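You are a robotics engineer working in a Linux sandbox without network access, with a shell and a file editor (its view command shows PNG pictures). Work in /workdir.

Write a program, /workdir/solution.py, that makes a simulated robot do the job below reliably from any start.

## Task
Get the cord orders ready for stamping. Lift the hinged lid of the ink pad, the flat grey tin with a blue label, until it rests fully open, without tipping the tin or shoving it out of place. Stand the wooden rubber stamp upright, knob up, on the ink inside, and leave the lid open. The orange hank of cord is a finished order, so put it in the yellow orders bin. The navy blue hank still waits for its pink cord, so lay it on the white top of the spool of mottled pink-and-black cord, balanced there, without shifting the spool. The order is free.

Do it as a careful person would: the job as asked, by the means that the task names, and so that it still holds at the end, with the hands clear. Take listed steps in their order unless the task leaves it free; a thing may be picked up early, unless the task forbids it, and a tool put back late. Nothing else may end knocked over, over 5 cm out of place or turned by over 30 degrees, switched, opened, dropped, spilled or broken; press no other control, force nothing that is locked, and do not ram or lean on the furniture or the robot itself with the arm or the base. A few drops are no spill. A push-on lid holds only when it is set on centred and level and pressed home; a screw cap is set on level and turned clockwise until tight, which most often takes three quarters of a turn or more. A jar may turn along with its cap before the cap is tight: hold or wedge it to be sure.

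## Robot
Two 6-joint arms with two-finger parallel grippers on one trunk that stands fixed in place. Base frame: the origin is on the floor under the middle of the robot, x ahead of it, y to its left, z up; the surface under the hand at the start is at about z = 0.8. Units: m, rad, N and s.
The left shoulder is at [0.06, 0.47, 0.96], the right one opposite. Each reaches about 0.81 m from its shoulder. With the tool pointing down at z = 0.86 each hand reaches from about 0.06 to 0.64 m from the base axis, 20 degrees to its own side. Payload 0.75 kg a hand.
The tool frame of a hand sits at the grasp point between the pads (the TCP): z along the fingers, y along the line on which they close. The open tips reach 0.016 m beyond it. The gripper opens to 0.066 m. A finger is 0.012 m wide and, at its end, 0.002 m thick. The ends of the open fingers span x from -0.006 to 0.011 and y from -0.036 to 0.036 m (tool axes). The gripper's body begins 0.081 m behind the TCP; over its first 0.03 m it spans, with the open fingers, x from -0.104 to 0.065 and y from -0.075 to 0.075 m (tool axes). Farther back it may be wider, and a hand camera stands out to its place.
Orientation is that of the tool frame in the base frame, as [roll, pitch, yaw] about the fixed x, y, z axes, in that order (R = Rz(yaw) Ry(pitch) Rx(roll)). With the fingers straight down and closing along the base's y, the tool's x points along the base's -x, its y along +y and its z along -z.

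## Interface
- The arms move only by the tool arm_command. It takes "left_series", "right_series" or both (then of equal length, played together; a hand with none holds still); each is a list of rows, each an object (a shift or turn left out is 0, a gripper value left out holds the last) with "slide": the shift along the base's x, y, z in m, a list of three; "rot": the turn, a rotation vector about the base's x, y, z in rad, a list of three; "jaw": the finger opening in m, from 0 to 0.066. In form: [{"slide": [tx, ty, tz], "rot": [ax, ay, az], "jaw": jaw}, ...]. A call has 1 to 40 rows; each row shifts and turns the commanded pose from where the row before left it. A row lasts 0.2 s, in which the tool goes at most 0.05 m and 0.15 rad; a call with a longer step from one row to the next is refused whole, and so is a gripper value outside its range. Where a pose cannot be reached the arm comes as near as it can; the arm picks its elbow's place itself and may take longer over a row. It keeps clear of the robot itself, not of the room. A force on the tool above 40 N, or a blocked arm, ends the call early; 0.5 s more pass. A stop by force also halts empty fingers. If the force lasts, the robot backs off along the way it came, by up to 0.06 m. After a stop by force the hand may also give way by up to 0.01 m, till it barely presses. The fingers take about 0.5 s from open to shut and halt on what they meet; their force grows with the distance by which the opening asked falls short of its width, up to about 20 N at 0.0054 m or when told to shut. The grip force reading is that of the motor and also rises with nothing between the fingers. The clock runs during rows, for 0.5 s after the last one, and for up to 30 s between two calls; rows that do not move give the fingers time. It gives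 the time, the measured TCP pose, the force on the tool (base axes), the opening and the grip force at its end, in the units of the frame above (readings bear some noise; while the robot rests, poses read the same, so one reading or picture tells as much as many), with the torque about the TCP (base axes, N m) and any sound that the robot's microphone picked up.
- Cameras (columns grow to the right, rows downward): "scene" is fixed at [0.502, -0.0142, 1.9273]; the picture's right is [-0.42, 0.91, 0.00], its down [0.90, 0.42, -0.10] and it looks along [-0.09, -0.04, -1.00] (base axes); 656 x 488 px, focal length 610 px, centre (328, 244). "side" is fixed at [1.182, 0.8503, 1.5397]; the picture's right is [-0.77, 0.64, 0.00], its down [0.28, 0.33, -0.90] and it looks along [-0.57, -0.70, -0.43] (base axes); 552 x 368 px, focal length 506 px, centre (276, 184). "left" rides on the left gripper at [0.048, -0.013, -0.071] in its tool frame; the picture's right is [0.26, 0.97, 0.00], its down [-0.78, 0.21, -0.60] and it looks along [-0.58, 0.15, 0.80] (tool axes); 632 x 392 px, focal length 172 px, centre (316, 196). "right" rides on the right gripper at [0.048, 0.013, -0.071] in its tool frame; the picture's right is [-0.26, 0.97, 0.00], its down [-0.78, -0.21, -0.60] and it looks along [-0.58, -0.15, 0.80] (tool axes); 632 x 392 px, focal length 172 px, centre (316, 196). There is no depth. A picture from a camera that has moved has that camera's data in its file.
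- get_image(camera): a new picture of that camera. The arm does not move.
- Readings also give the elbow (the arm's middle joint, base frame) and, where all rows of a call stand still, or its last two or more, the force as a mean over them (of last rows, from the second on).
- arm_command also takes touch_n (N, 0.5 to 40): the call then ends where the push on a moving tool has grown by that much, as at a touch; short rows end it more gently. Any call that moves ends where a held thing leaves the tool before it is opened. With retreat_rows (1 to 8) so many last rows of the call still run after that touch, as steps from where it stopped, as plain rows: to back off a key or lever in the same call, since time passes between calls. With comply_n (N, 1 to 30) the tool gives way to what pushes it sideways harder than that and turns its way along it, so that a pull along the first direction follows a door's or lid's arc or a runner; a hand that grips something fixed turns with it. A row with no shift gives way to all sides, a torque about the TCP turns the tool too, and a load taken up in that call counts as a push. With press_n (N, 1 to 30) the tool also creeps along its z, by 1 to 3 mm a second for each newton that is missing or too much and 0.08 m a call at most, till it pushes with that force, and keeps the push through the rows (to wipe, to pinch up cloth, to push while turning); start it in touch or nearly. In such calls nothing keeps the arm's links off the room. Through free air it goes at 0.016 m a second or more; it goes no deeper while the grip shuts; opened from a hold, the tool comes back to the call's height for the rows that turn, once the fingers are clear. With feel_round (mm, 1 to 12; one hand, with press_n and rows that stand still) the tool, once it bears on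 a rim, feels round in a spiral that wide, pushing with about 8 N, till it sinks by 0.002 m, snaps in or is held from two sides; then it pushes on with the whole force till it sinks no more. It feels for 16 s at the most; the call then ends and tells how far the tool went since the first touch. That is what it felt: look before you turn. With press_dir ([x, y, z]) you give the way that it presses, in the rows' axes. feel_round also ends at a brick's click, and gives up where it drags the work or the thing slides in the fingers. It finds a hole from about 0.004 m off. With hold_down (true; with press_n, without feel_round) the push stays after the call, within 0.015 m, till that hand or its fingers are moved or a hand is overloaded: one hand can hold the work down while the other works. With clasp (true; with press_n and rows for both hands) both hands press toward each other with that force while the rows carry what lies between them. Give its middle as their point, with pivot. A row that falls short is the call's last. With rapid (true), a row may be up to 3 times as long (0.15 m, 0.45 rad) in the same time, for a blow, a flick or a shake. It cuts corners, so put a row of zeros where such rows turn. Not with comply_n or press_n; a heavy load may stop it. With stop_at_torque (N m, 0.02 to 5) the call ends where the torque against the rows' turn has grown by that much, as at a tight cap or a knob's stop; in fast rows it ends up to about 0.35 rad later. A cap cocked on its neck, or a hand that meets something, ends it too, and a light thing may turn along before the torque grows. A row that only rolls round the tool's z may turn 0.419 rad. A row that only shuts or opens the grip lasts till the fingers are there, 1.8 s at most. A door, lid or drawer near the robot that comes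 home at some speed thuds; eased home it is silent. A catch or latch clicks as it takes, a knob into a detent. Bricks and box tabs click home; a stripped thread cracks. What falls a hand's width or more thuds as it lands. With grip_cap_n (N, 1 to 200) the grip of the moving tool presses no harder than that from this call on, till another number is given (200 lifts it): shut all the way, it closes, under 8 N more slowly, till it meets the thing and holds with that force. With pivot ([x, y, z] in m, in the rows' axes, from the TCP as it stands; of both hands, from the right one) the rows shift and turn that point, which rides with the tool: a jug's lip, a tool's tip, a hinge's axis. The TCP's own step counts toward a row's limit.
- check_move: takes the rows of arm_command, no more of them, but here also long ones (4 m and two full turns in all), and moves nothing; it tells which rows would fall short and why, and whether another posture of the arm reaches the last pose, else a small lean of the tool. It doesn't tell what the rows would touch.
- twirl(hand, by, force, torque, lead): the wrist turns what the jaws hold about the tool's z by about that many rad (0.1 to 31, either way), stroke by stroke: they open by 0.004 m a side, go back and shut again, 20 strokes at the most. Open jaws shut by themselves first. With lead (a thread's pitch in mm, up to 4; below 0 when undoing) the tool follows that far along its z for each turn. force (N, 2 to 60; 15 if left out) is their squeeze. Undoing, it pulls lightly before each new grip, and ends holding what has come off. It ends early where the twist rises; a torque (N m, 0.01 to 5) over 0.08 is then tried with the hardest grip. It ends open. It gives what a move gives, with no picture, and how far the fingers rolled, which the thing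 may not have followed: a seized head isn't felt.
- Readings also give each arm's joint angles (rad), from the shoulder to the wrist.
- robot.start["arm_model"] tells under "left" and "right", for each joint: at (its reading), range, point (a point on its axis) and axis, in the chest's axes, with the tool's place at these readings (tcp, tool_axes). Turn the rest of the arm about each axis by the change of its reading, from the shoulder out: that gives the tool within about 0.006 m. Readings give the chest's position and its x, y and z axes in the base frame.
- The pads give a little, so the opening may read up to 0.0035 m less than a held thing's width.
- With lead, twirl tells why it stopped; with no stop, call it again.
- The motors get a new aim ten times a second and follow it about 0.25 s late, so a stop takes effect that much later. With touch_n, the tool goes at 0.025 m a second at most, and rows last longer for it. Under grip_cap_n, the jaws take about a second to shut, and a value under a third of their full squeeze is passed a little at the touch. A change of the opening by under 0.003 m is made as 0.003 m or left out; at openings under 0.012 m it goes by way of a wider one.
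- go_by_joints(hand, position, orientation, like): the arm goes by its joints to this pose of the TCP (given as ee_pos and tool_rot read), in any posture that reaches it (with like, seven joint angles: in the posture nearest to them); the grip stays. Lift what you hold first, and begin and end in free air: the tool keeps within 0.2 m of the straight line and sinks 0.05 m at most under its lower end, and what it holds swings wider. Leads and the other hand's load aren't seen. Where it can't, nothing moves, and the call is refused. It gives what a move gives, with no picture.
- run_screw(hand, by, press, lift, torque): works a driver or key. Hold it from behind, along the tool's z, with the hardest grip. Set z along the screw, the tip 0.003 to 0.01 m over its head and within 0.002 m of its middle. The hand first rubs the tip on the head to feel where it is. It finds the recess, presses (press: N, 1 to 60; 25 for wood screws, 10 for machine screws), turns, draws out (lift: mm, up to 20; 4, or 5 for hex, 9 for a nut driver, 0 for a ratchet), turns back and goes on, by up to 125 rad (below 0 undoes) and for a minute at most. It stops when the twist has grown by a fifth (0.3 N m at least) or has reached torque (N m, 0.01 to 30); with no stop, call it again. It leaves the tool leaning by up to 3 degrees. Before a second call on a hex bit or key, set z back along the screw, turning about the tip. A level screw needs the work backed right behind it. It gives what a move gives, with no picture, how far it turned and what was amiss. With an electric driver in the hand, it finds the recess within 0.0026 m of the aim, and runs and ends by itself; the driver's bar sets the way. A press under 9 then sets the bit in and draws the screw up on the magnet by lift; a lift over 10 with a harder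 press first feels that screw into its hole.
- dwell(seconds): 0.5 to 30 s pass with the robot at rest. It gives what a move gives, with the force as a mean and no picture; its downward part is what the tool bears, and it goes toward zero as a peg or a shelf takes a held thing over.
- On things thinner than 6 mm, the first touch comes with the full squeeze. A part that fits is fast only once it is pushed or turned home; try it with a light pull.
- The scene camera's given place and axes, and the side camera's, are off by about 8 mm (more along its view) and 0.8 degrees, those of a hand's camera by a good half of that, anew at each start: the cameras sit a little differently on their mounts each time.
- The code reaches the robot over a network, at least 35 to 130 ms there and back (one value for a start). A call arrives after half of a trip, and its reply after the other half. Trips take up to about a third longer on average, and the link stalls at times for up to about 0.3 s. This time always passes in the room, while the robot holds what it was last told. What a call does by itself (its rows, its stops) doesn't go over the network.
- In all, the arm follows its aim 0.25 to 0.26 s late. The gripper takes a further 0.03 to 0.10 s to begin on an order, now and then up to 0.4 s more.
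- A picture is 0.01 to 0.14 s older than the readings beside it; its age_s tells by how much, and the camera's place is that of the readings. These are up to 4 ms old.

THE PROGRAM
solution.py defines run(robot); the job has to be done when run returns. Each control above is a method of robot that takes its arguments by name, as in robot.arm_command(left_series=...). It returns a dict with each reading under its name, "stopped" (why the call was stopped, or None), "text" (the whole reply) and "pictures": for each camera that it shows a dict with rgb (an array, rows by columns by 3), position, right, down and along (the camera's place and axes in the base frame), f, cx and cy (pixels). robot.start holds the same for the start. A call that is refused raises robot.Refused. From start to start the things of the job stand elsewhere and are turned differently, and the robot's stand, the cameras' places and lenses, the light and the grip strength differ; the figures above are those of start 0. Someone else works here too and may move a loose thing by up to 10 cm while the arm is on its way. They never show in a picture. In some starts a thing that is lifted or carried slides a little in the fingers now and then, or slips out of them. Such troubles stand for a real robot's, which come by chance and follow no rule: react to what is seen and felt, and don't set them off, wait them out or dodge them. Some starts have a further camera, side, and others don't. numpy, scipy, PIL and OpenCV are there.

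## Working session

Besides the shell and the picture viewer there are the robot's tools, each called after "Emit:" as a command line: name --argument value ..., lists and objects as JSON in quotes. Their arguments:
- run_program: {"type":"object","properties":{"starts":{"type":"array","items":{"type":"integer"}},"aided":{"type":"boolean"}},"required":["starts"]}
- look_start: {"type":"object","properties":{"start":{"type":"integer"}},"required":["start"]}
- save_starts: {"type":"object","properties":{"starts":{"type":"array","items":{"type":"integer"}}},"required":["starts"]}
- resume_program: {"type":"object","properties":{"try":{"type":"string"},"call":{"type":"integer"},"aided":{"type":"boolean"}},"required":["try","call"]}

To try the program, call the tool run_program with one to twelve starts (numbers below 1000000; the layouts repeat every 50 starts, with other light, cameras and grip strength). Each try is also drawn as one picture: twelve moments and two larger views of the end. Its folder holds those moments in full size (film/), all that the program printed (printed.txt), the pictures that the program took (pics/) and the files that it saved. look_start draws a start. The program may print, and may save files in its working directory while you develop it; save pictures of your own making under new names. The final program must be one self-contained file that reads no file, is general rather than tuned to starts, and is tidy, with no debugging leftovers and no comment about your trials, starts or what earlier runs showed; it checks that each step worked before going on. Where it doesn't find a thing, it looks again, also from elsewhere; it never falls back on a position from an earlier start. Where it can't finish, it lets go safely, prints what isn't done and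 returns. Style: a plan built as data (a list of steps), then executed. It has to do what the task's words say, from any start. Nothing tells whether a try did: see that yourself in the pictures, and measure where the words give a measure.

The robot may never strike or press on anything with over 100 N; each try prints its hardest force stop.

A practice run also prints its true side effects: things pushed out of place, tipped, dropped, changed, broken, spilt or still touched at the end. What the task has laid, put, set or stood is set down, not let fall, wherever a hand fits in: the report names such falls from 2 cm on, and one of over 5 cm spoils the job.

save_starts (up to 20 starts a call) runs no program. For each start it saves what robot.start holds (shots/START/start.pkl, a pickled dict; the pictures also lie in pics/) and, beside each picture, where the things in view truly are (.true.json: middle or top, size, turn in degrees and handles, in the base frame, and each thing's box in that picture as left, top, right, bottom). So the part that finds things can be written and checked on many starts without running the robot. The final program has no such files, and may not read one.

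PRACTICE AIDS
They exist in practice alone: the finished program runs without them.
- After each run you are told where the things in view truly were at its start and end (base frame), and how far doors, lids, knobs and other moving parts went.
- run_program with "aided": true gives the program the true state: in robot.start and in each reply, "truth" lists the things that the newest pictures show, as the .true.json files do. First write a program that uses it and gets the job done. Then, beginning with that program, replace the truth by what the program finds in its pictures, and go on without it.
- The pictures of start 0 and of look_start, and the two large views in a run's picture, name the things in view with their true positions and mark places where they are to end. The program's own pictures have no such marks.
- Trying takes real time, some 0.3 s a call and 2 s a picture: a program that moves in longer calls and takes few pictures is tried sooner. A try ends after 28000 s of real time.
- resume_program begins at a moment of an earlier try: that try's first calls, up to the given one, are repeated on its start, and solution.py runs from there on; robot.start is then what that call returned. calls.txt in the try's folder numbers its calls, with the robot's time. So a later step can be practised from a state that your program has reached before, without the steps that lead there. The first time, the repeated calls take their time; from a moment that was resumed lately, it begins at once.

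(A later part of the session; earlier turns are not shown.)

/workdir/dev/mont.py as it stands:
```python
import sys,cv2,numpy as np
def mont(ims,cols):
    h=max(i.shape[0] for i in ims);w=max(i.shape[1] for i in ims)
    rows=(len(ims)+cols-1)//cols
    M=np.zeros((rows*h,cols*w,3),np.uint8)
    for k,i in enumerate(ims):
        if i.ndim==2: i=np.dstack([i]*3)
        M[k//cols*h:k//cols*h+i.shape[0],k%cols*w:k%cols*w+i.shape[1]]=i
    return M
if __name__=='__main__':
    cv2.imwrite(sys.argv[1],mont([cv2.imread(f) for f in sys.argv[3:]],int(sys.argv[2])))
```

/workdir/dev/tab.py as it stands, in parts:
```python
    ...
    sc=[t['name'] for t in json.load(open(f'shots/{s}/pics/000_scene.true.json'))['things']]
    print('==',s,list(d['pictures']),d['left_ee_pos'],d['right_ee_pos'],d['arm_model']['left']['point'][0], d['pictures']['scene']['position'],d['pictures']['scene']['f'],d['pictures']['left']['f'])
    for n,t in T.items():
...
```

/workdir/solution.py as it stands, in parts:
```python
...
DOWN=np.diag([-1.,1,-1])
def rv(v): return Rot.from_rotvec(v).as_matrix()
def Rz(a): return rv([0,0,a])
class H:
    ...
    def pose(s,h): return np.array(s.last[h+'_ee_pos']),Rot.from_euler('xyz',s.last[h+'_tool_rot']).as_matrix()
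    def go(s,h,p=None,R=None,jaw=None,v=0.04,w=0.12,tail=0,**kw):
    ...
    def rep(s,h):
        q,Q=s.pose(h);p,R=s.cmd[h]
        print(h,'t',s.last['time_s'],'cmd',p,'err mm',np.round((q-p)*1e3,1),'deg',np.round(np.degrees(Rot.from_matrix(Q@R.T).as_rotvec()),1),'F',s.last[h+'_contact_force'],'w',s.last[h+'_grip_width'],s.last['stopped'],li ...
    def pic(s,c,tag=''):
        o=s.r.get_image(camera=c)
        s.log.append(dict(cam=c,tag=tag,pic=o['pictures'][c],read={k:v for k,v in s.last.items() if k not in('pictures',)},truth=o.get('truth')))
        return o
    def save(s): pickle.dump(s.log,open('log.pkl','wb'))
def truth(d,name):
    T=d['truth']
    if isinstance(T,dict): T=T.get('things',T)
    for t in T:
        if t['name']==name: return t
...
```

View /tmp/m.png

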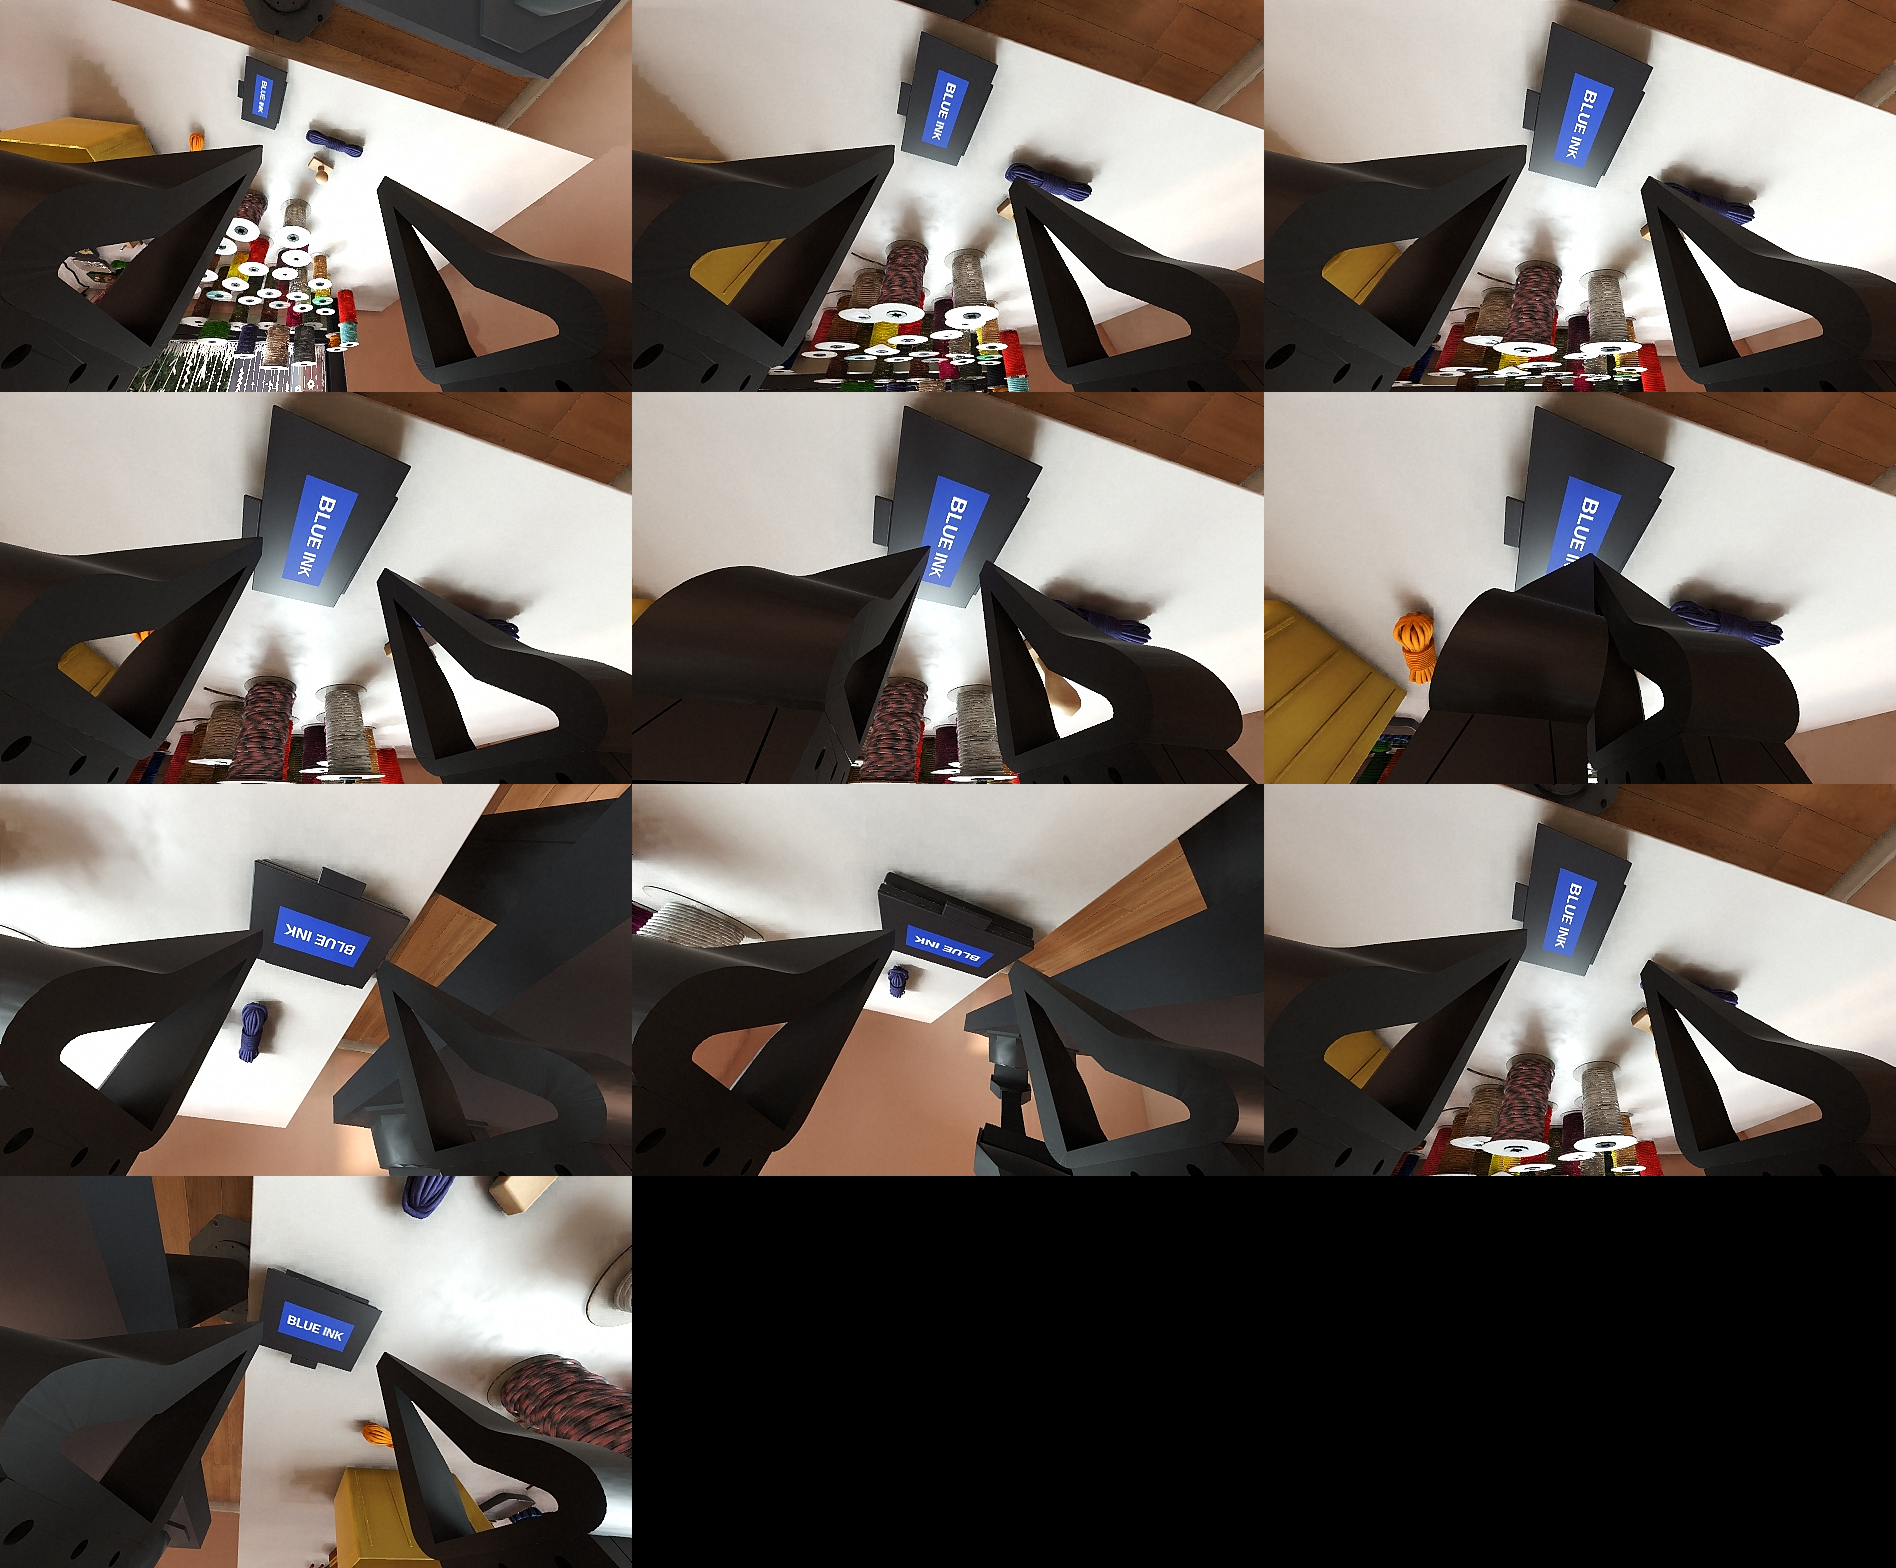

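View /tmp/m2.png

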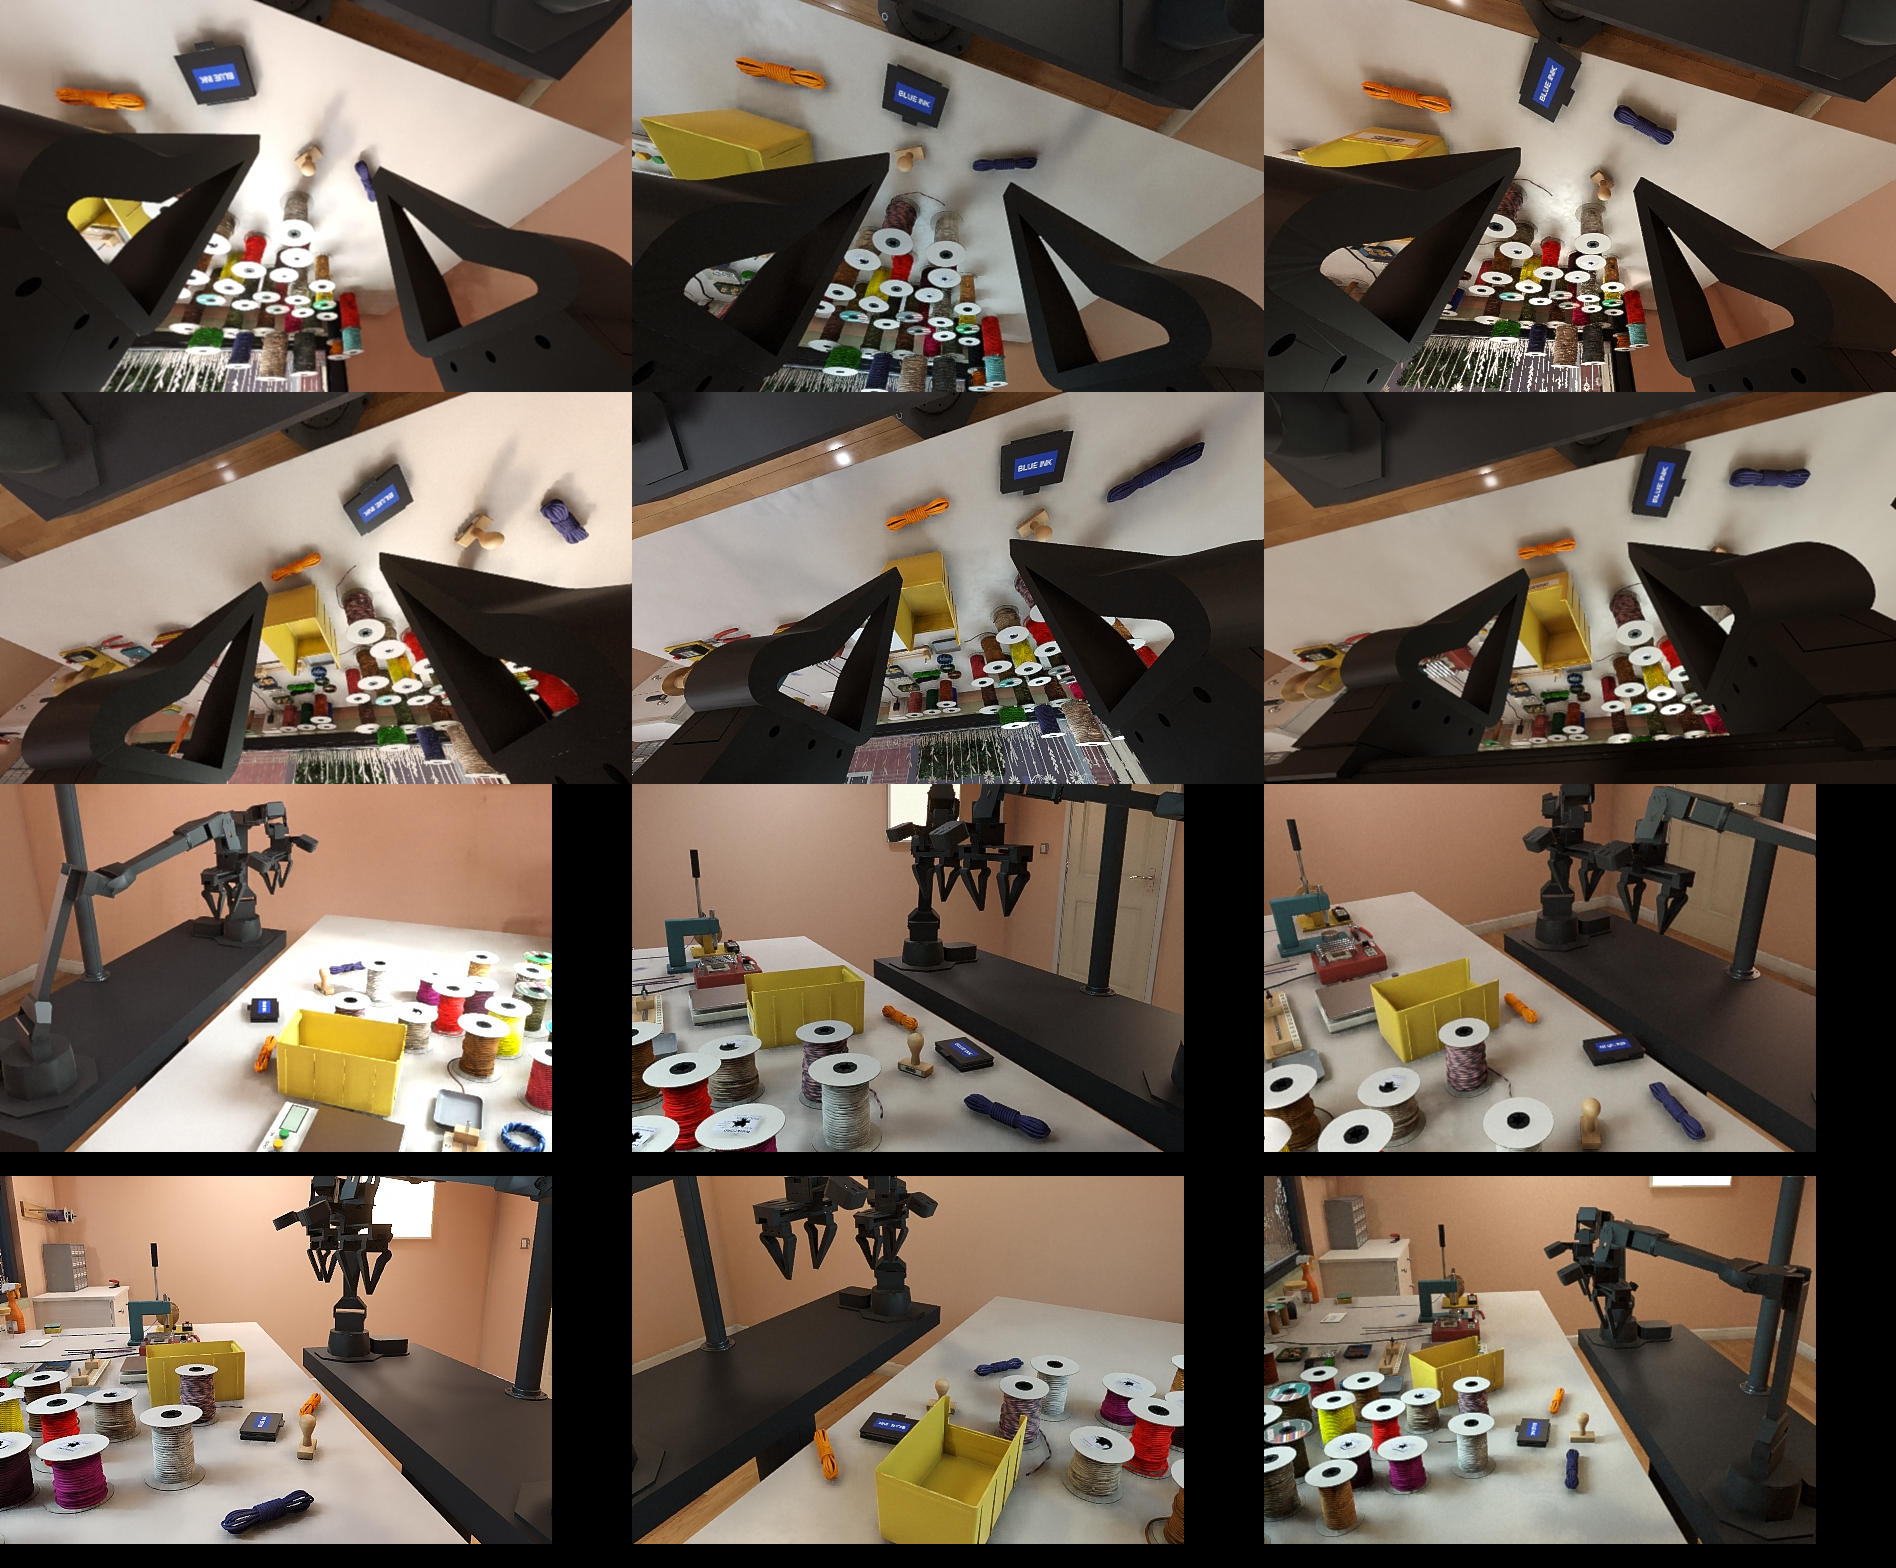

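```bash
cd /workdir; cat > /tmp/c.py <<'E'
import cv2,sys,numpy as np
sys.path.insert(0,'dev')
from mont import mont
o=[]
for f,c,h in (('011_side',(345,195),75),('018_side',(345,195),75),('048_side',(345,195),75),('051_side',(335,205),75),('012_scene',(420,265),90),('019_scene',(420,265),90)):
    im=cv2.imread(f'runs/003_start0/pics/{f}.png')
    x=cv2.resize(cv2.getRectSubPix(im,(2*h,2*h),c),(480,480),interpolation=cv2.INTER_CUBIC)
    o.append((255*(x/255.)**0.55).astype(np.uint8))
cv2.imwrite('/tmp/m.png',mont(o,3))
E
python3 /tmp/c.py
```

```text
(no output)
```

View /tmp/m.png

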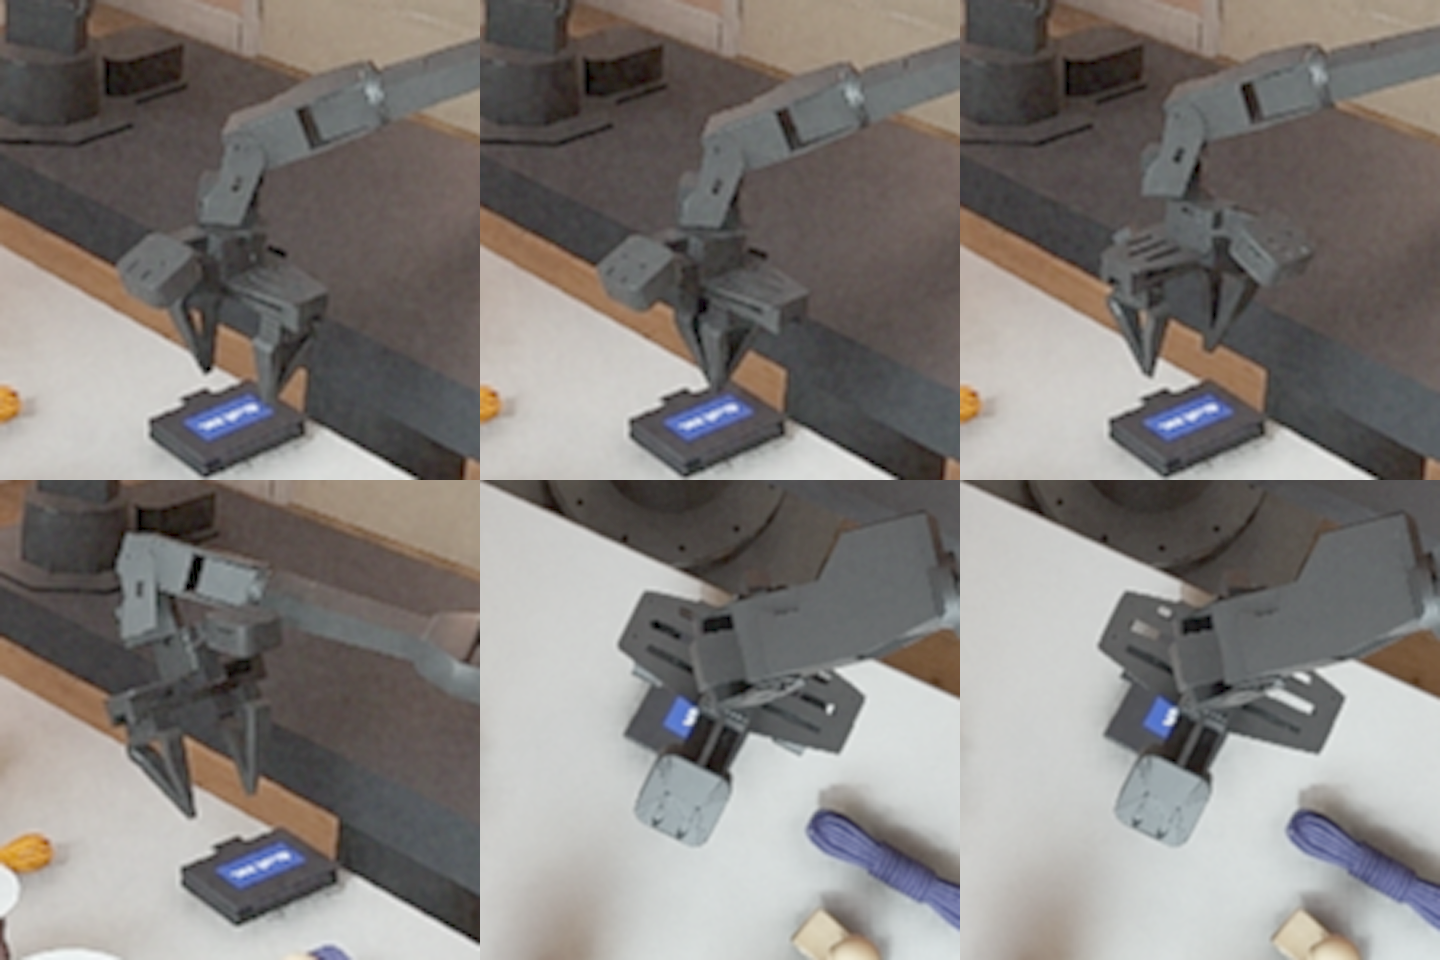

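```bash
cd /workdir; cat > dev/kin0.py <<'E'
def unit(v):
    v=np.asarray(v,float); return v/np.linalg.norm(v,axis=-1,keepdims=True)
def wrap(a): return (a+np.pi)%(2*np.pi)-np.pi
def about(axis,a):
    a=np.asarray(a,float); c,s=np.cos(a),np.sin(a)
    M=np.zeros(a.shape+(3,3)); i,j=(axis+1)%3,(axis+2)%3
    M[...,axis,axis]=1; M[...,i,i]=c; M[...,j,j]=c; M[...,j,i]=s; M[...,i,j]=-s
    return M
UP,FORE,HANDL,BEND=0.3059,0.300,0.200,0.1974
class Kin:
    def __init__(s,start,hand):
        m=start['arm_model'][hand]
        s.S=np.array(m['point'][1])+np.array(start['chest position'])
        s.sg=-1. if hand=='left' else 1.
        s.rng=np.array(m['range'])[[0,1,3,4,5,6]]
    def fk(s,q,full=False):
        q=np.asarray(q,float); g=s.sg
        A=about(2,g*q[...,0])
        e=s.S+UP*(A@about(1,q[...,1]+BEND))[...,2]
        F=A@about(1,q[...,1]+q[...,2])
        w=e+FORE*F[...,2]
        R=F@about(2,g*q[...,3])@about(1,q[...,4])@about(2,g*q[...,5])
        return (w+HANDL*R[...,2],R)+((e,w) if full else ())
    def ik(s,p,R):
        g=s.sg; w=p-HANDL*R[...,2]-s.S
        az=np.arctan2(w[...,1],w[...,0]); r=np.hypot(w[...,0],w[...,1]); d=np.hypot(r,w[...,2])
        b=np.arccos(np.clip((d*d-UP*UP-FORE*FORE)/(2*UP*FORE),-1,1))
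        u=np.arctan2(r,w[...,2])-np.arctan2(FORE*np.sin(b),UP+FORE*np.cos(b))
        W=np.swapaxes(about(2,az)@about(1,u+b),-1,-2)@R
        return np.stack([g*az,u-BEND,b+BEND,g*np.arctan2(W[...,1,2],W[...,0,2]),np.arccos(np.clip(W[...,2,2],-1,1)),g*np.arctan2(W[...,2,1],-W[...,2,0])],-1)
def joints(d,h): return np.array(d[h+'_joint angles'])[[0,1,3,4,5,6]]
E
cat dev/base0.py dev/kin0.py > dev/lib0.py; cat > /tmp/t.py <<'E'
import sys; sys.path.insert(0,'dev')
from lib0 import *
st=pickle.load(open('shots/0/start.pkl','rb'))
L=pickle.load(open('runs/003_start0/log.pkl','rb'))
for d in [st]+[l['read'] for l in L[-7:]]:
  for h in('left','right'):
    k=Kin(st,h); q=joints(d,h); p,R=k.fk(q); R1=Rot.from_euler('xyz',d[h+'_tool_rot']).as_matrix()
    print(h,(p-d[h+'_ee_pos'])*1e3,Rot.from_matrix(R@R1.T).as_rotvec(),k.ik(np.array(d[h+'_ee_pos']),R1)-q)
E
python3 /tmp/t.py
```

```text
left [-0.1216 -1.0304 -0.6266] [-0.0007  0.0018 -0.0024] [-0.0011 -0.0024  0.0009 -0.0019  0.0008  0.0007]
right [ 0.2246  0.0518 -0.4469] [0.0015 0.0001 0.0011] [ 0.0007  0.0017 -0.0045 -0.0009  0.004   0.0015]
left [ 0.1691 -0.3534 -0.3638] [ 0.      0.0025 -0.0007] [ 0.0007 -0.0026  0.0032 -0.0022 -0.0021  0.0023]
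right [ 0.3792 -0.1747 -0.1456] [-0.0007 -0.0001  0.0003] [ 0.0008 -0.001   0.0002  0.0007  0.0007  0.0012]
left [ 0.0616 -0.823  -0.0814] [-0.0014  0.0001 -0.0006] [-0.0005 -0.0017  0.0026 -0.001   0.0001  0.0004]
right [ 0.1078  0.1355 -0.3118] [0.0006 0.0016 0.0017] [ 0.0005 -0.0011 -0.0003 -0.001   0.0001  0.002 ]
left [ 0.0616 -0.823  -0.0814] [-0.0014  0.0001 -0.0006] [-0.0005 -0.0017  0.0026 -0.001   0.0001  0.0004]
right [ 0.1078  0.1355 -0.3118] [0.0006 0.0016 0.0017] [ 0.0005 -0.0011 -0.0003 -0.001   0.0001  0.002 ]
left [ 0.2662  0.1866 -1.5619] [-0.0005  0.0014 -0.0003] [ 0.0009  0.0015 -0.008  -0.0019  0.0064 -0.0009]
right [ 0.2078  0.1355 -0.4118] [0.0006 0.0016 0.0017] [ 0.0007 -0.0014 -0.0005 -0.001   0.0005  0.0022]
left [ 0.2662  0.1866 -1.5619] [-0.0005  0.0014 -0.0003] [ 0.0009  0.0015 -0.008  -0.0019  0.0064 -0.0009]
right [ 0.2078  0.1355 -0.4118] [0.0006 0.0016 0.0017] [ 0.0007 -0.0014 -0.0005 -0.001   0.0005  0.0022]
left [ 0.8352 -0.3414 -0.3091] [-0.0016 -0.0018  0.0005] [ 0.0008 -0.0013  0.0012  0.0004  0.0024  0.0002]
right [-0.068   0.241  -0.1097] [ 0.0012 -0.0003  0.0017] [-0.0002  0.0005 -0.0007 -0.001   0.0009  0.0013]
left [-0.383  -0.6915 -0.0673] [ 0.0005  0.0001 -0.0024] [-0.0017 -0.0014  0.002   0.0003 -0.0011  0.0007]
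right [ 0.032   0.241  -0.2097] [0.0012 0.0017 0.0029] [ 0.0006 -0.001  -0.     -0.0017 -0.0002  0.0031]
```

```bash
cd /workdir; cat dev/lib0.py - > solution.py <<'E'
def run(robot):
    h=H(robot); rng=np.random.default_rng(int(robot.start['left_ee_pos'][0]*1e4))
    tin=truth(robot.start,'ink pad'); c=np.array(tin['centre'])
    K={a:Kin(robot.start,a) for a in('left','right')}
    park={'left':[0.25,0.42,1.1],'right':[0.25,-0.42,1.1]}
    J=[]
    h.rep=lambda a: J.append((a,K[a].ik(*h.cmd[a]),K[a].ik(*h.pose(a)),h.last[a+'_contact_force'],h.last['stopped']))
    def gq(a,q):
        q0=K[a].ik(*h.cmd[a]); n=int(np.ceil(np.abs(q-q0).max()/0.06))
        rows=[];p0,R0=h.cmd[a]
        for i in range(1,n+1):
            p,R=K[a].fk(q0+(q-q0)*i/n); rows.append(dict(slide=(p-p0).tolist(),rot=Rot.from_matrix(R@R0.T).as_rotvec().tolist())); p0,R0=p,R
        for i in range(0,n,40): h.last=robot.arm_command(**{a+'_series':rows[i:i+40]})
        h.cmd[a]=(p0,R0); h.rep(a)
    h.go('right',park['right'])
    for a in('left','right'):
        h.go(a,[c[0],c[1],1.0],DOWN)
        for i in range(9):
            while True:
                az=rng.uniform(-np.pi,np.pi); R=rv(rng.uniform(0,0.7)*np.array([np.cos(az),np.sin(az),0]))@Rz(rng.uniform(-2,2))@DOWN
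                p=c-R[:,2]*rng.uniform(0.13,0.17)+rng.uniform(-.02,.02,3); p[2]=max(p[2],0.95)
                q=K[a].ik(p,R)
                if q[2]>0.5 and abs(q[5])<2.7 and 0.5<q[4]<2.1: break
            gq(a,q); h.pic(a)
            if i<3:
                for k in range(6): gq(a,K[a].ik(*h.cmd[a])+rng.normal(0,0.012,6))
        h.go(a,[c[0],c[1],1.02],DOWN); h.go(a,park[a])
    h.pic('scene')
    h.save(); pickle.dump(J,open('J.pkl','wb'))
E
```

```text
(no output)
```

Emit:
run_program --starts '[0,1,4]' --aided true

```text
start 0: the program crashed; ended at 80 s after 42 calls; force stops 0; side effects: none; picture: runs/004_start0/film.png
truly, at the start (base frame, m): ink pad's lid middle [0.343, 0.091, 0.818], turned to -0.0 degrees (shut 0.0, open 130.0); rubber stamp middle [0.469, 0.25, 0.839], turned 72.0 degrees; ink pad middle [0.343, 0.096, 0.808], turned -5.0 degrees; orange hank of cord middle [0.519, -0.055, 0.815], turned -12.0 degrees; order bin middle [0.591, -0.221, 0.862], turned 97.0 degrees; navy blue hank of cord middle [0.4, 0.266, 0.815], turned 85.0 degrees; pink camouflage cord spool middle [0.639, 0.081, 0.859], turned -103.0 degrees; white cord spool middle [0.647, 0.216, 0.856], turned -90.0 degrees
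truly, at the end (base frame, m): ink pad's lid middle [0.343, 0.091, 0.818], turned to -0.0 degrees (shut 0.0, open 130.0); rubber stamp middle [0.469, 0.25, 0.839], turned 72.0 degrees; ink pad middle [0.343, 0.096, 0.808], turned -5.0 degrees; orange hank of cord middle [0.519, -0.055, 0.815], turned -12.0 degrees; order bin middle [0.591, -0.221, 0.862], turned 97.0 degrees; navy blue hank of cord middle [0.4, 0.266, 0.815], turned 85.0 degrees; pink camouflage cord spool middle [0.639, 0.081, 0.859], turned -103.0 degrees; white cord spool middle [0.647, 0.216, 0.856], turned -90.0 degrees; pink camouflage cord end middle [0.684, 0.048, 0.804]
truly, parts that move: ink pad's lid turns from 0 (shut) to 130 (open) degrees: -0 at the start, -0 to -0 on the way, -0 at the end; scale's ON key slides from 0 (shut) to 4 (open) mm: -0 at the start, -0 to -0 on the way, -0 at the end
Traceback (most recent call last):
  File "solution.py", line 91, in run
    gq(a,q); h.pic(a)
    ~~^^^^^
  File "solution.py", line 80, in gq
    for i in range(0,n,40): h.last=robot.arm_command(**{a+'_series':rows[i:i+40]})
                                   ~~~~~~~~~~~~~~~~~^^^^^^^^^^^^^^^^^^^^^^^^^^^^^^
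Refused: row 1 steps farther than a row can; nothing moved

start 1: the program ran to its end; ended at 125 s after 80 calls; force stops 0; side effects: none; picture: runs/004_start1/film.png
truly, at the start (base frame, m): ink pad's lid middle [0.328, 0.024, 0.818], turned to -0.0 degrees (shut 0.0, open 130.0); rubber stamp middle [0.44, 0.213, 0.839], turned -38.0 degrees; ink pad middle [0.333, 0.026, 0.808], turned -68.0 degrees; orange hank of cord middle [0.42, -0.176, 0.815], turned 100.0 degrees; order bin middle [0.605, -0.213, 0.862], turned 92.0 degrees; navy blue hank of cord middle [0.47, 0.379, 0.815], turned 44.0 degrees; pink camouflage cord spool middle [0.579, -0.046, 0.859], turned 150.0 degrees; white cord spool middle [0.597, 0.216, 0.856], turned -90.0 degrees; pink camouflage cord end middle [0.534, -0.08, 0.804]
truly, at the end (base frame, m): ink pad's lid middle [0.328, 0.024, 0.818], turned to -0.0 degrees (shut 0.0, open 130.0); rubber stamp middle [0.44, 0.213, 0.839], turned -38.0 degrees; ink pad middle [0.333, 0.026, 0.808], turned -68.0 degrees; orange hank of cord middle [0.42, -0.176, 0.815], turned 100.0 degrees; order bin middle [0.605, -0.213, 0.862], turned 92.0 degrees; navy blue hank of cord middle [0.47, 0.379, 0.815], turned 44.0 degrees; pink camouflage cord spool middle [0.579, -0.046, 0.859], turned 150.0 degrees; scale's ON key middle [0.563, -0.435, 0.838], slid to -0.0 (shut 0.0, open 0.004); scale's ZERO key middle [0.563, -0.463, 0.838], slid to -0.0 (shut 0.0, open 0.004); scale's gram and metre key middle [0.563, -0.491, 0.838], slid to -0.0 (shut 0.0, open 0.004)
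truly, parts that move: ink pad's lid turns from 0 (shut) to 130 (open) degrees: -0 at the start, -0 to -0 on the way, -0 at the end; scale's ON key slides from 0 (shut) to 4 (open) mm: -0 at the start, -0 to -0 on the way, -0 at the end; scale's ZERO key slides from 0 (shut) to 4 (open) mm: -0 at the start, -0 to -0 on the way, -0 at the end; scale's gram and metre key slides from 0 (shut) to 4 (open) mm: -0 at the start, -0 to -0 on the way, -0 at the end

start 4: the program ran to its end; ended at 147 s after 83 calls; force stops 0; side effects: none; picture: runs/004_start4/film.png
truly, at the start (base frame, m): ink pad's lid middle [0.418, 0.005, 0.818], turned to -0.0 degrees (shut 0.0, open 130.0); rubber stamp middle [0.357, 0.126, 0.839], turned -113.0 degrees; ink pad middle [0.423, 0.003, 0.808], turned -110.0 degrees; orange hank of cord middle [0.292, -0.086, 0.815], turned -120.0 degrees; order bin middle [0.552, -0.261, 0.862], turned 95.0 degrees; navy blue hank of cord middle [0.464, 0.322, 0.815], turned -160.0 degrees; pink camouflage cord spool middle [0.55, -0.087, 0.859], turned -177.0 degrees; pink camouflage cord end middle [0.531, -0.14, 0.804]; white cord spool middle [0.597, 0.166, 0.856], turned -90.0 degrees
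truly, at the end (base frame, m): ink pad's lid middle [0.418, 0.005, 0.818], turned to -0.0 degrees (shut 0.0, open 130.0); rubber stamp middle [0.357, 0.126, 0.839], turned -113.0 degrees; ink pad middle [0.423, 0.003, 0.808], turned -110.0 degrees; orange hank of cord middle [0.292, -0.086, 0.815], turned -120.0 degrees; order bin middle [0.552, -0.261, 0.862], turned 95.0 degrees; navy blue hank of cord middle [0.464, 0.322, 0.815], turned -160.0 degrees; pink camouflage cord spool middle [0.55, -0.087, 0.859], turned -177.0 degrees; scale's ON key middle [0.563, -0.485, 0.838], slid to -0.0 (shut 0.0, open 0.004); scale's ZERO key middle [0.563, -0.513, 0.838], slid to -0.0 (shut 0.0, open 0.004); scale's gram and metre key middle [0.563, -0.541, 0.838], slid to -0.0 (shut 0.0, open 0.004)
truly, parts that move: ink pad's lid turns from 0 (shut) to 130 (open) degrees: -0 at the start, -0 to -0 on the way, -0 at the end; scale's ON key slides from 0 (shut) to 4 (open) mm: -0 at the start, -0 to -0 on the way, -0 at the end; scale's ZERO key slides from 0 (shut) to 4 (open) mm: -0 at the start, -0 to -0 on the way, -0 at the end; scale's gram and metre key slides from 0 (shut) to 4 (open) mm: -0 at the start, -0 to -0 on the way, -0 at the end; scale pan slides from -2 (shut) to 8 (open) mm: -0 at the start, -0 to -0 on the way, -0 at the end
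```

```bash
cd /workdir; cat > /tmp/t.py <<'E'
import pickle,numpy as np
np.set_printoptions(precision=0,suppress=True,linewidth=170)
J=pickle.load(open('runs/004_start1/J.pkl','rb'))
prev=None
for a,c,m,F,st in J[:50]:
    if prev and prev[0]==a: print(a[0],'dcmd',(c-prev[1])*1e3,'dmeas',(m-prev[2])*1e3,'err',(m-c)*1e3,F)
    prev=(a,c,m)
E
python3 /tmp/t.py | sed 's/  */ /g'
```

```text
l dcmd [ 174. -162. 475. -303. -455. 1074.] dmeas [ 177. -96. 417. -313. -419. 1079.] err [ 4. 31. 4. -11. 7. 4.] [9.2, -22.4, 0.3]
l dcmd [ 6. -6. -13. -5. -24. 8.] dmeas [ 6. -5. 1. -11. -22. 10.] err [ 4. 32. 18. -17. 9. 6.] [0.5, -0.9, -6.5]
l dcmd [ 5. -5. -13. 6. -7. 11.] dmeas [ 5. -1. -17. 5. -4. 8.] err [ 4. 35. 14. -17. 12. 3.] [1.3, -1.4, -6.3]
l dcmd [-10. 8. 17. -1. 21. -15.] dmeas [ -8. -1. 8. 2. 7. -10.] err [ 6. 26. 5. -14. -1. 8.] [6.0, -13.4, -2.0]
l dcmd [-11. -13. 21. -22. -2. -26.] dmeas [-10. -4. 17. -17. 1. -21.] err [ 7. 36. 1. -9. 2. 12.] [8.4, -21.9, 0.4]
l dcmd [-3. 1. 5. 11. 16. -3.] dmeas [-0. -2. 5. 0. 14. -3.] err [ 9. 33. 1. -20. 0. 12.] [7.4, -18.0, -2.3]
l dcmd [ 19. -21. -14. 16. 2. -3.] dmeas [ 15. -18. -1. 13. 5. -2.] err [ 5. 37. 13. -23. 3. 14.] [0.9, 0.7, -9.0]
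l dcmd [ -194. 246. -502. 314. 436. -1231.] dmeas [ -197. 195. -487. 337. 414. -1237.] err [ 2. -14. 28. 0. -18. 8.] [-15.4, 22.4, -7.1]
l dcmd [-13. 8. -16. 25. 18. -5.] dmeas [-12. 1. -5. 22. 12. -12.] err [ 4. -20. 40. -3. -25. 1.] [-15.5, 22.0, -8.3]
l dcmd [ 6. 19. 4. 0. -2. 17.] dmeas [ 0. 16. 2. 1. -0. 9.] err [ -2. -23. 38. -2. -23. -7.] [-7.2, 13.0, -3.0]
l dcmd [-20. -18. -6. -2. 1. -8.] dmeas [-15. 1. -12. 1. 9. -1.] err [ 3. -4. 32. 1. -15. 1.] [-9.4, 13.0, -4.9]
l dcmd [ -3. 3. -8. -10. 2. -7.] dmeas [-3. -0. -8. -9. 0. -2.] err [ 3. -7. 32. 2. -17. 5.] [-12.5, 18.3, -7.4]
l dcmd [ -6. -8. 0. -18. -13. -5.] dmeas [ -8. 1. -4. -14. -9. -8.] err [ 0. 2. 28. 6. -13. 2.] [1.5, -2.0, 0.7]
l dcmd [ 7. -17. -9. 10. 0. -9.] dmeas [ 3. -1. -15. 5. 1. -9.] err [ -4. 18. 23. 1. -12. 2.] [12.9, -17.9, 2.8]
l dcmd [ -82. -208. 477. 156. -323. 96.] dmeas [ -76. -200. 459. 148. -312. 93.] err [ 1. 27. 5. -7. -1. -1.] [14.7, -18.7, 1.7]
l dcmd [15. -9. 5. -4. -5. 7.] dmeas [ 8. -8. 8. 2. -8. 6.] err [-5. 28. 8. -1. -4. -3.] [15.4, -18.2, 1.4]
l dcmd [ -4. 3. -4. -1. -22. 9.] dmeas [ 2. -1. 2. -2. -26. 10.] err [ 1. 23. 14. -2. -7. -2.] [12.1, -14.9, 1.4]
l dcmd [-17. -11. 6. -15. -10. -18.] dmeas [-17. -9. 3. -10. -10. -15.] err [ 1. 25. 11. 3. -7. 1.] [15.0, -18.0, 1.4]
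l dcmd [ -0. -13. -5. -25. -5. 5.] dmeas [ -0. -13. 3. -25. -5. 5.] err [ 1. 26. 20. 2. -8. 0.] [8.6, -9.7, -3.1]
l dcmd [-4. 12. 1. 11. -7. 4.] dmeas [-2. -0. -2. 2. -9. -0.] err [ 3. 13. 17. -7. -9. -4.] [3.3, -3.8, -3.3]
l dcmd [ 5. -8. -4. -8. -13. 15.] dmeas [ 2. -1. 1. -5. -11. 19.] err [ 1. 20. 22. -4. -7. 0.] [4.8, -4.9, -3.9]
l dcmd [ 137. -12. 114. -82. -82. -140.] dmeas [ 132. -10. 105. -72. -83. -135.] err [-4. 23. 13. 6. -8. 6.] [11.6, -18.0, 0.3]
l dcmd [ -43. 414. -794. 6. 613. -1486.] dmeas [ -45. 393. -805. 19. 633. -1486.] err [-6. 2. 2. 19. 12. 6.] [-16.9, 24.5, -7.4]
l dcmd [-114. -455. 824. 154. -633. 1532.] dmeas [-109. -429. 824. 133. -642. 1519.] err [-1. 28. 1. -2. 3. -7.] [13.9, -17.0, 0.8]
l dcmd [ 368. 193. -281. -538. 265. -180.] dmeas [ 363. 149. -257. -522. 248. -175.] err [ -5. -16. 26. 13. -14. -2.] [-7.5, 21.6, -4.9]
l dcmd [ 71. -303. 595. -320. -497. 1558.] dmeas [ 80. -260. 576. -348. -477. 1569.] err [ 4. 26. 7. -15. 6. 9.] [5.2, -16.9, -1.4]
l dcmd [ -217. 301. -598. 579. 472. -1696.] dmeas [ -220. 256. -573. 598. 447. -1705.] err [ 1. -19. 32. 4. -19. 0.] [-10.5, 19.9, -4.7]
l dcmd [ -71. 78. -372. 63. 335. 495.] dmeas [ -67. 78. -367. 52. 330. 493.] err [ 5. -19. 36. -7. -24. -2.] [-15.3, 23.6, -11.1]
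l dcmd [ -762. -1162. 1173. 0. -11. -762.] dmeas [ -765. -1128. 1114. 16. 20. -758.] err [ 2. 16. -23. 9. 7. 2.] [10.2, -3.6, 6.7]
r dcmd [ -161. -559. 1173. 272. -826. -1080.] dmeas [ -169. -513. 1140. 294. -792. -1097.] err [-14. -0. 38. 25. 3. -21.] [13.1, 18.9, 0.6]
r dcmd [ 5. 6. -9. -25. -1. 3.] dmeas [ -0. -2. 3. -23. -4. -3.] err [-19. -8. 50. 28. 0. -27.] [1.3, -1.2, -6.0]
r dcmd [ 19. 12. 2. 0. -12. 14.] dmeas [ 21. 0. -2. -4. -15. 19.] err [-17. -20. 46. 24. -3. -22.] [7.1, 8.3, 2.3]
r dcmd [-20. -18. 0. -20. -20. -5.] dmeas [-17. -1. 3. -13. -19. -10.] err [-13. -3. 49. 31. -1. -26.] [8.2, 10.3, -2.3]
r dcmd [ 6. 11. 6. 8. 4. -15.] dmeas [ -1. 0. 1. 1. 0. -15.] err [-21. -14. 44. 24. -5. -26.] [7.9, 9.1, -0.3]
r dcmd [ 2. -2. 5. 14. 1. -2.] dmeas [ 1. -1. 1. 15. 7. -4.] err [-21. -13. 40. 25. 1. -27.] [3.6, 2.6, -2.2]
r dcmd [ 2. -15. -5. 5. 17. 9.] dmeas [ 2. -4. 1. 3. 13. 4.] err [-21. -1. 46. 24. -3. -32.] [7.1, 8.6, -4.9]
r dcmd [ 280. -195. 392. -629. -399. 1788.] dmeas [ 302. -208. 386. -666. -397. 1832.] err [ 0. -14. 41. -13. -1. 12.] [7.6, 16.6, -1.9]
r dcmd [ 22. 6. -11. -8. 2. 0.] dmeas [21. -1. -0. -9. 1. 2.] err [ -1. -21. 52. -15. -3. 13.] [-0.8, -3.0, -6.6]
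r dcmd [ 9. 13. 1. -9. -3. -2.] dmeas [ 13. 1. -1. -17. -9. 11.] err [ 4. -33. 50. -23. -9. 26.] [-0.8, -3.2, -2.1]
r dcmd [ 7. 6. 26. 23. -8. 2.] dmeas [ 8. -0. 21. 18. -5. 5.] err [ 5. -39. 44. -29. -6. 29.] [1.9, 7.9, 2.1]
r dcmd [ 30. -11. 4. -16. 10. -12.] dmeas [ 30. -0. 1. -10. 8. -10.] err [ 5. -28. 41. -23. -8. 31.] [2.6, 4.8, -1.9]
r dcmd [ 13. 9. 3. 4. -13. 5.] dmeas [13. -0. -0. 1. 1. -6.] err [ 5. -37. 38. -26. 6. 21.] [0.8, 1.5, 1.9]
r dcmd [-16. 13. 11. 9. -2. -9.] dmeas [-11. 1. 15. 9. -14. -6.] err [ 10. -49. 42. -26. -7. 23.] [-0.2, 2.5, 5.9]
r dcmd [-118. 414. -845. 255. 779. -28.] dmeas [-120. 401. -791. 264. 743. -40.] err [ 8. -61. 97. -17. -43. 11.] [-9.6, -20.9, -5.4]
r dcmd [ -2. 11. -8. -3. -20. 9.] dmeas [ -1. 15. -15. -3. -1. 4.] err [ 9. -57. 90. -17. -24. 7.] [-9.7, -19.3, -3.6]
r dcmd [ 3. -2. -4. 8. -15. -21.] dmeas [ -1. 0. 0. 8. -26. -15.] err [ 6. -54. 94. -18. -35. 12.] [-1.8, -4.5, 1.5]
r dcmd [-13. -6. -7. 15. -5. 12.] dmeas [-11. -0. -4. 15. -5. 4.] err [ 7. -49. 96. -18. -34. 4.] [-4.5, -9.2, -1.0]
```

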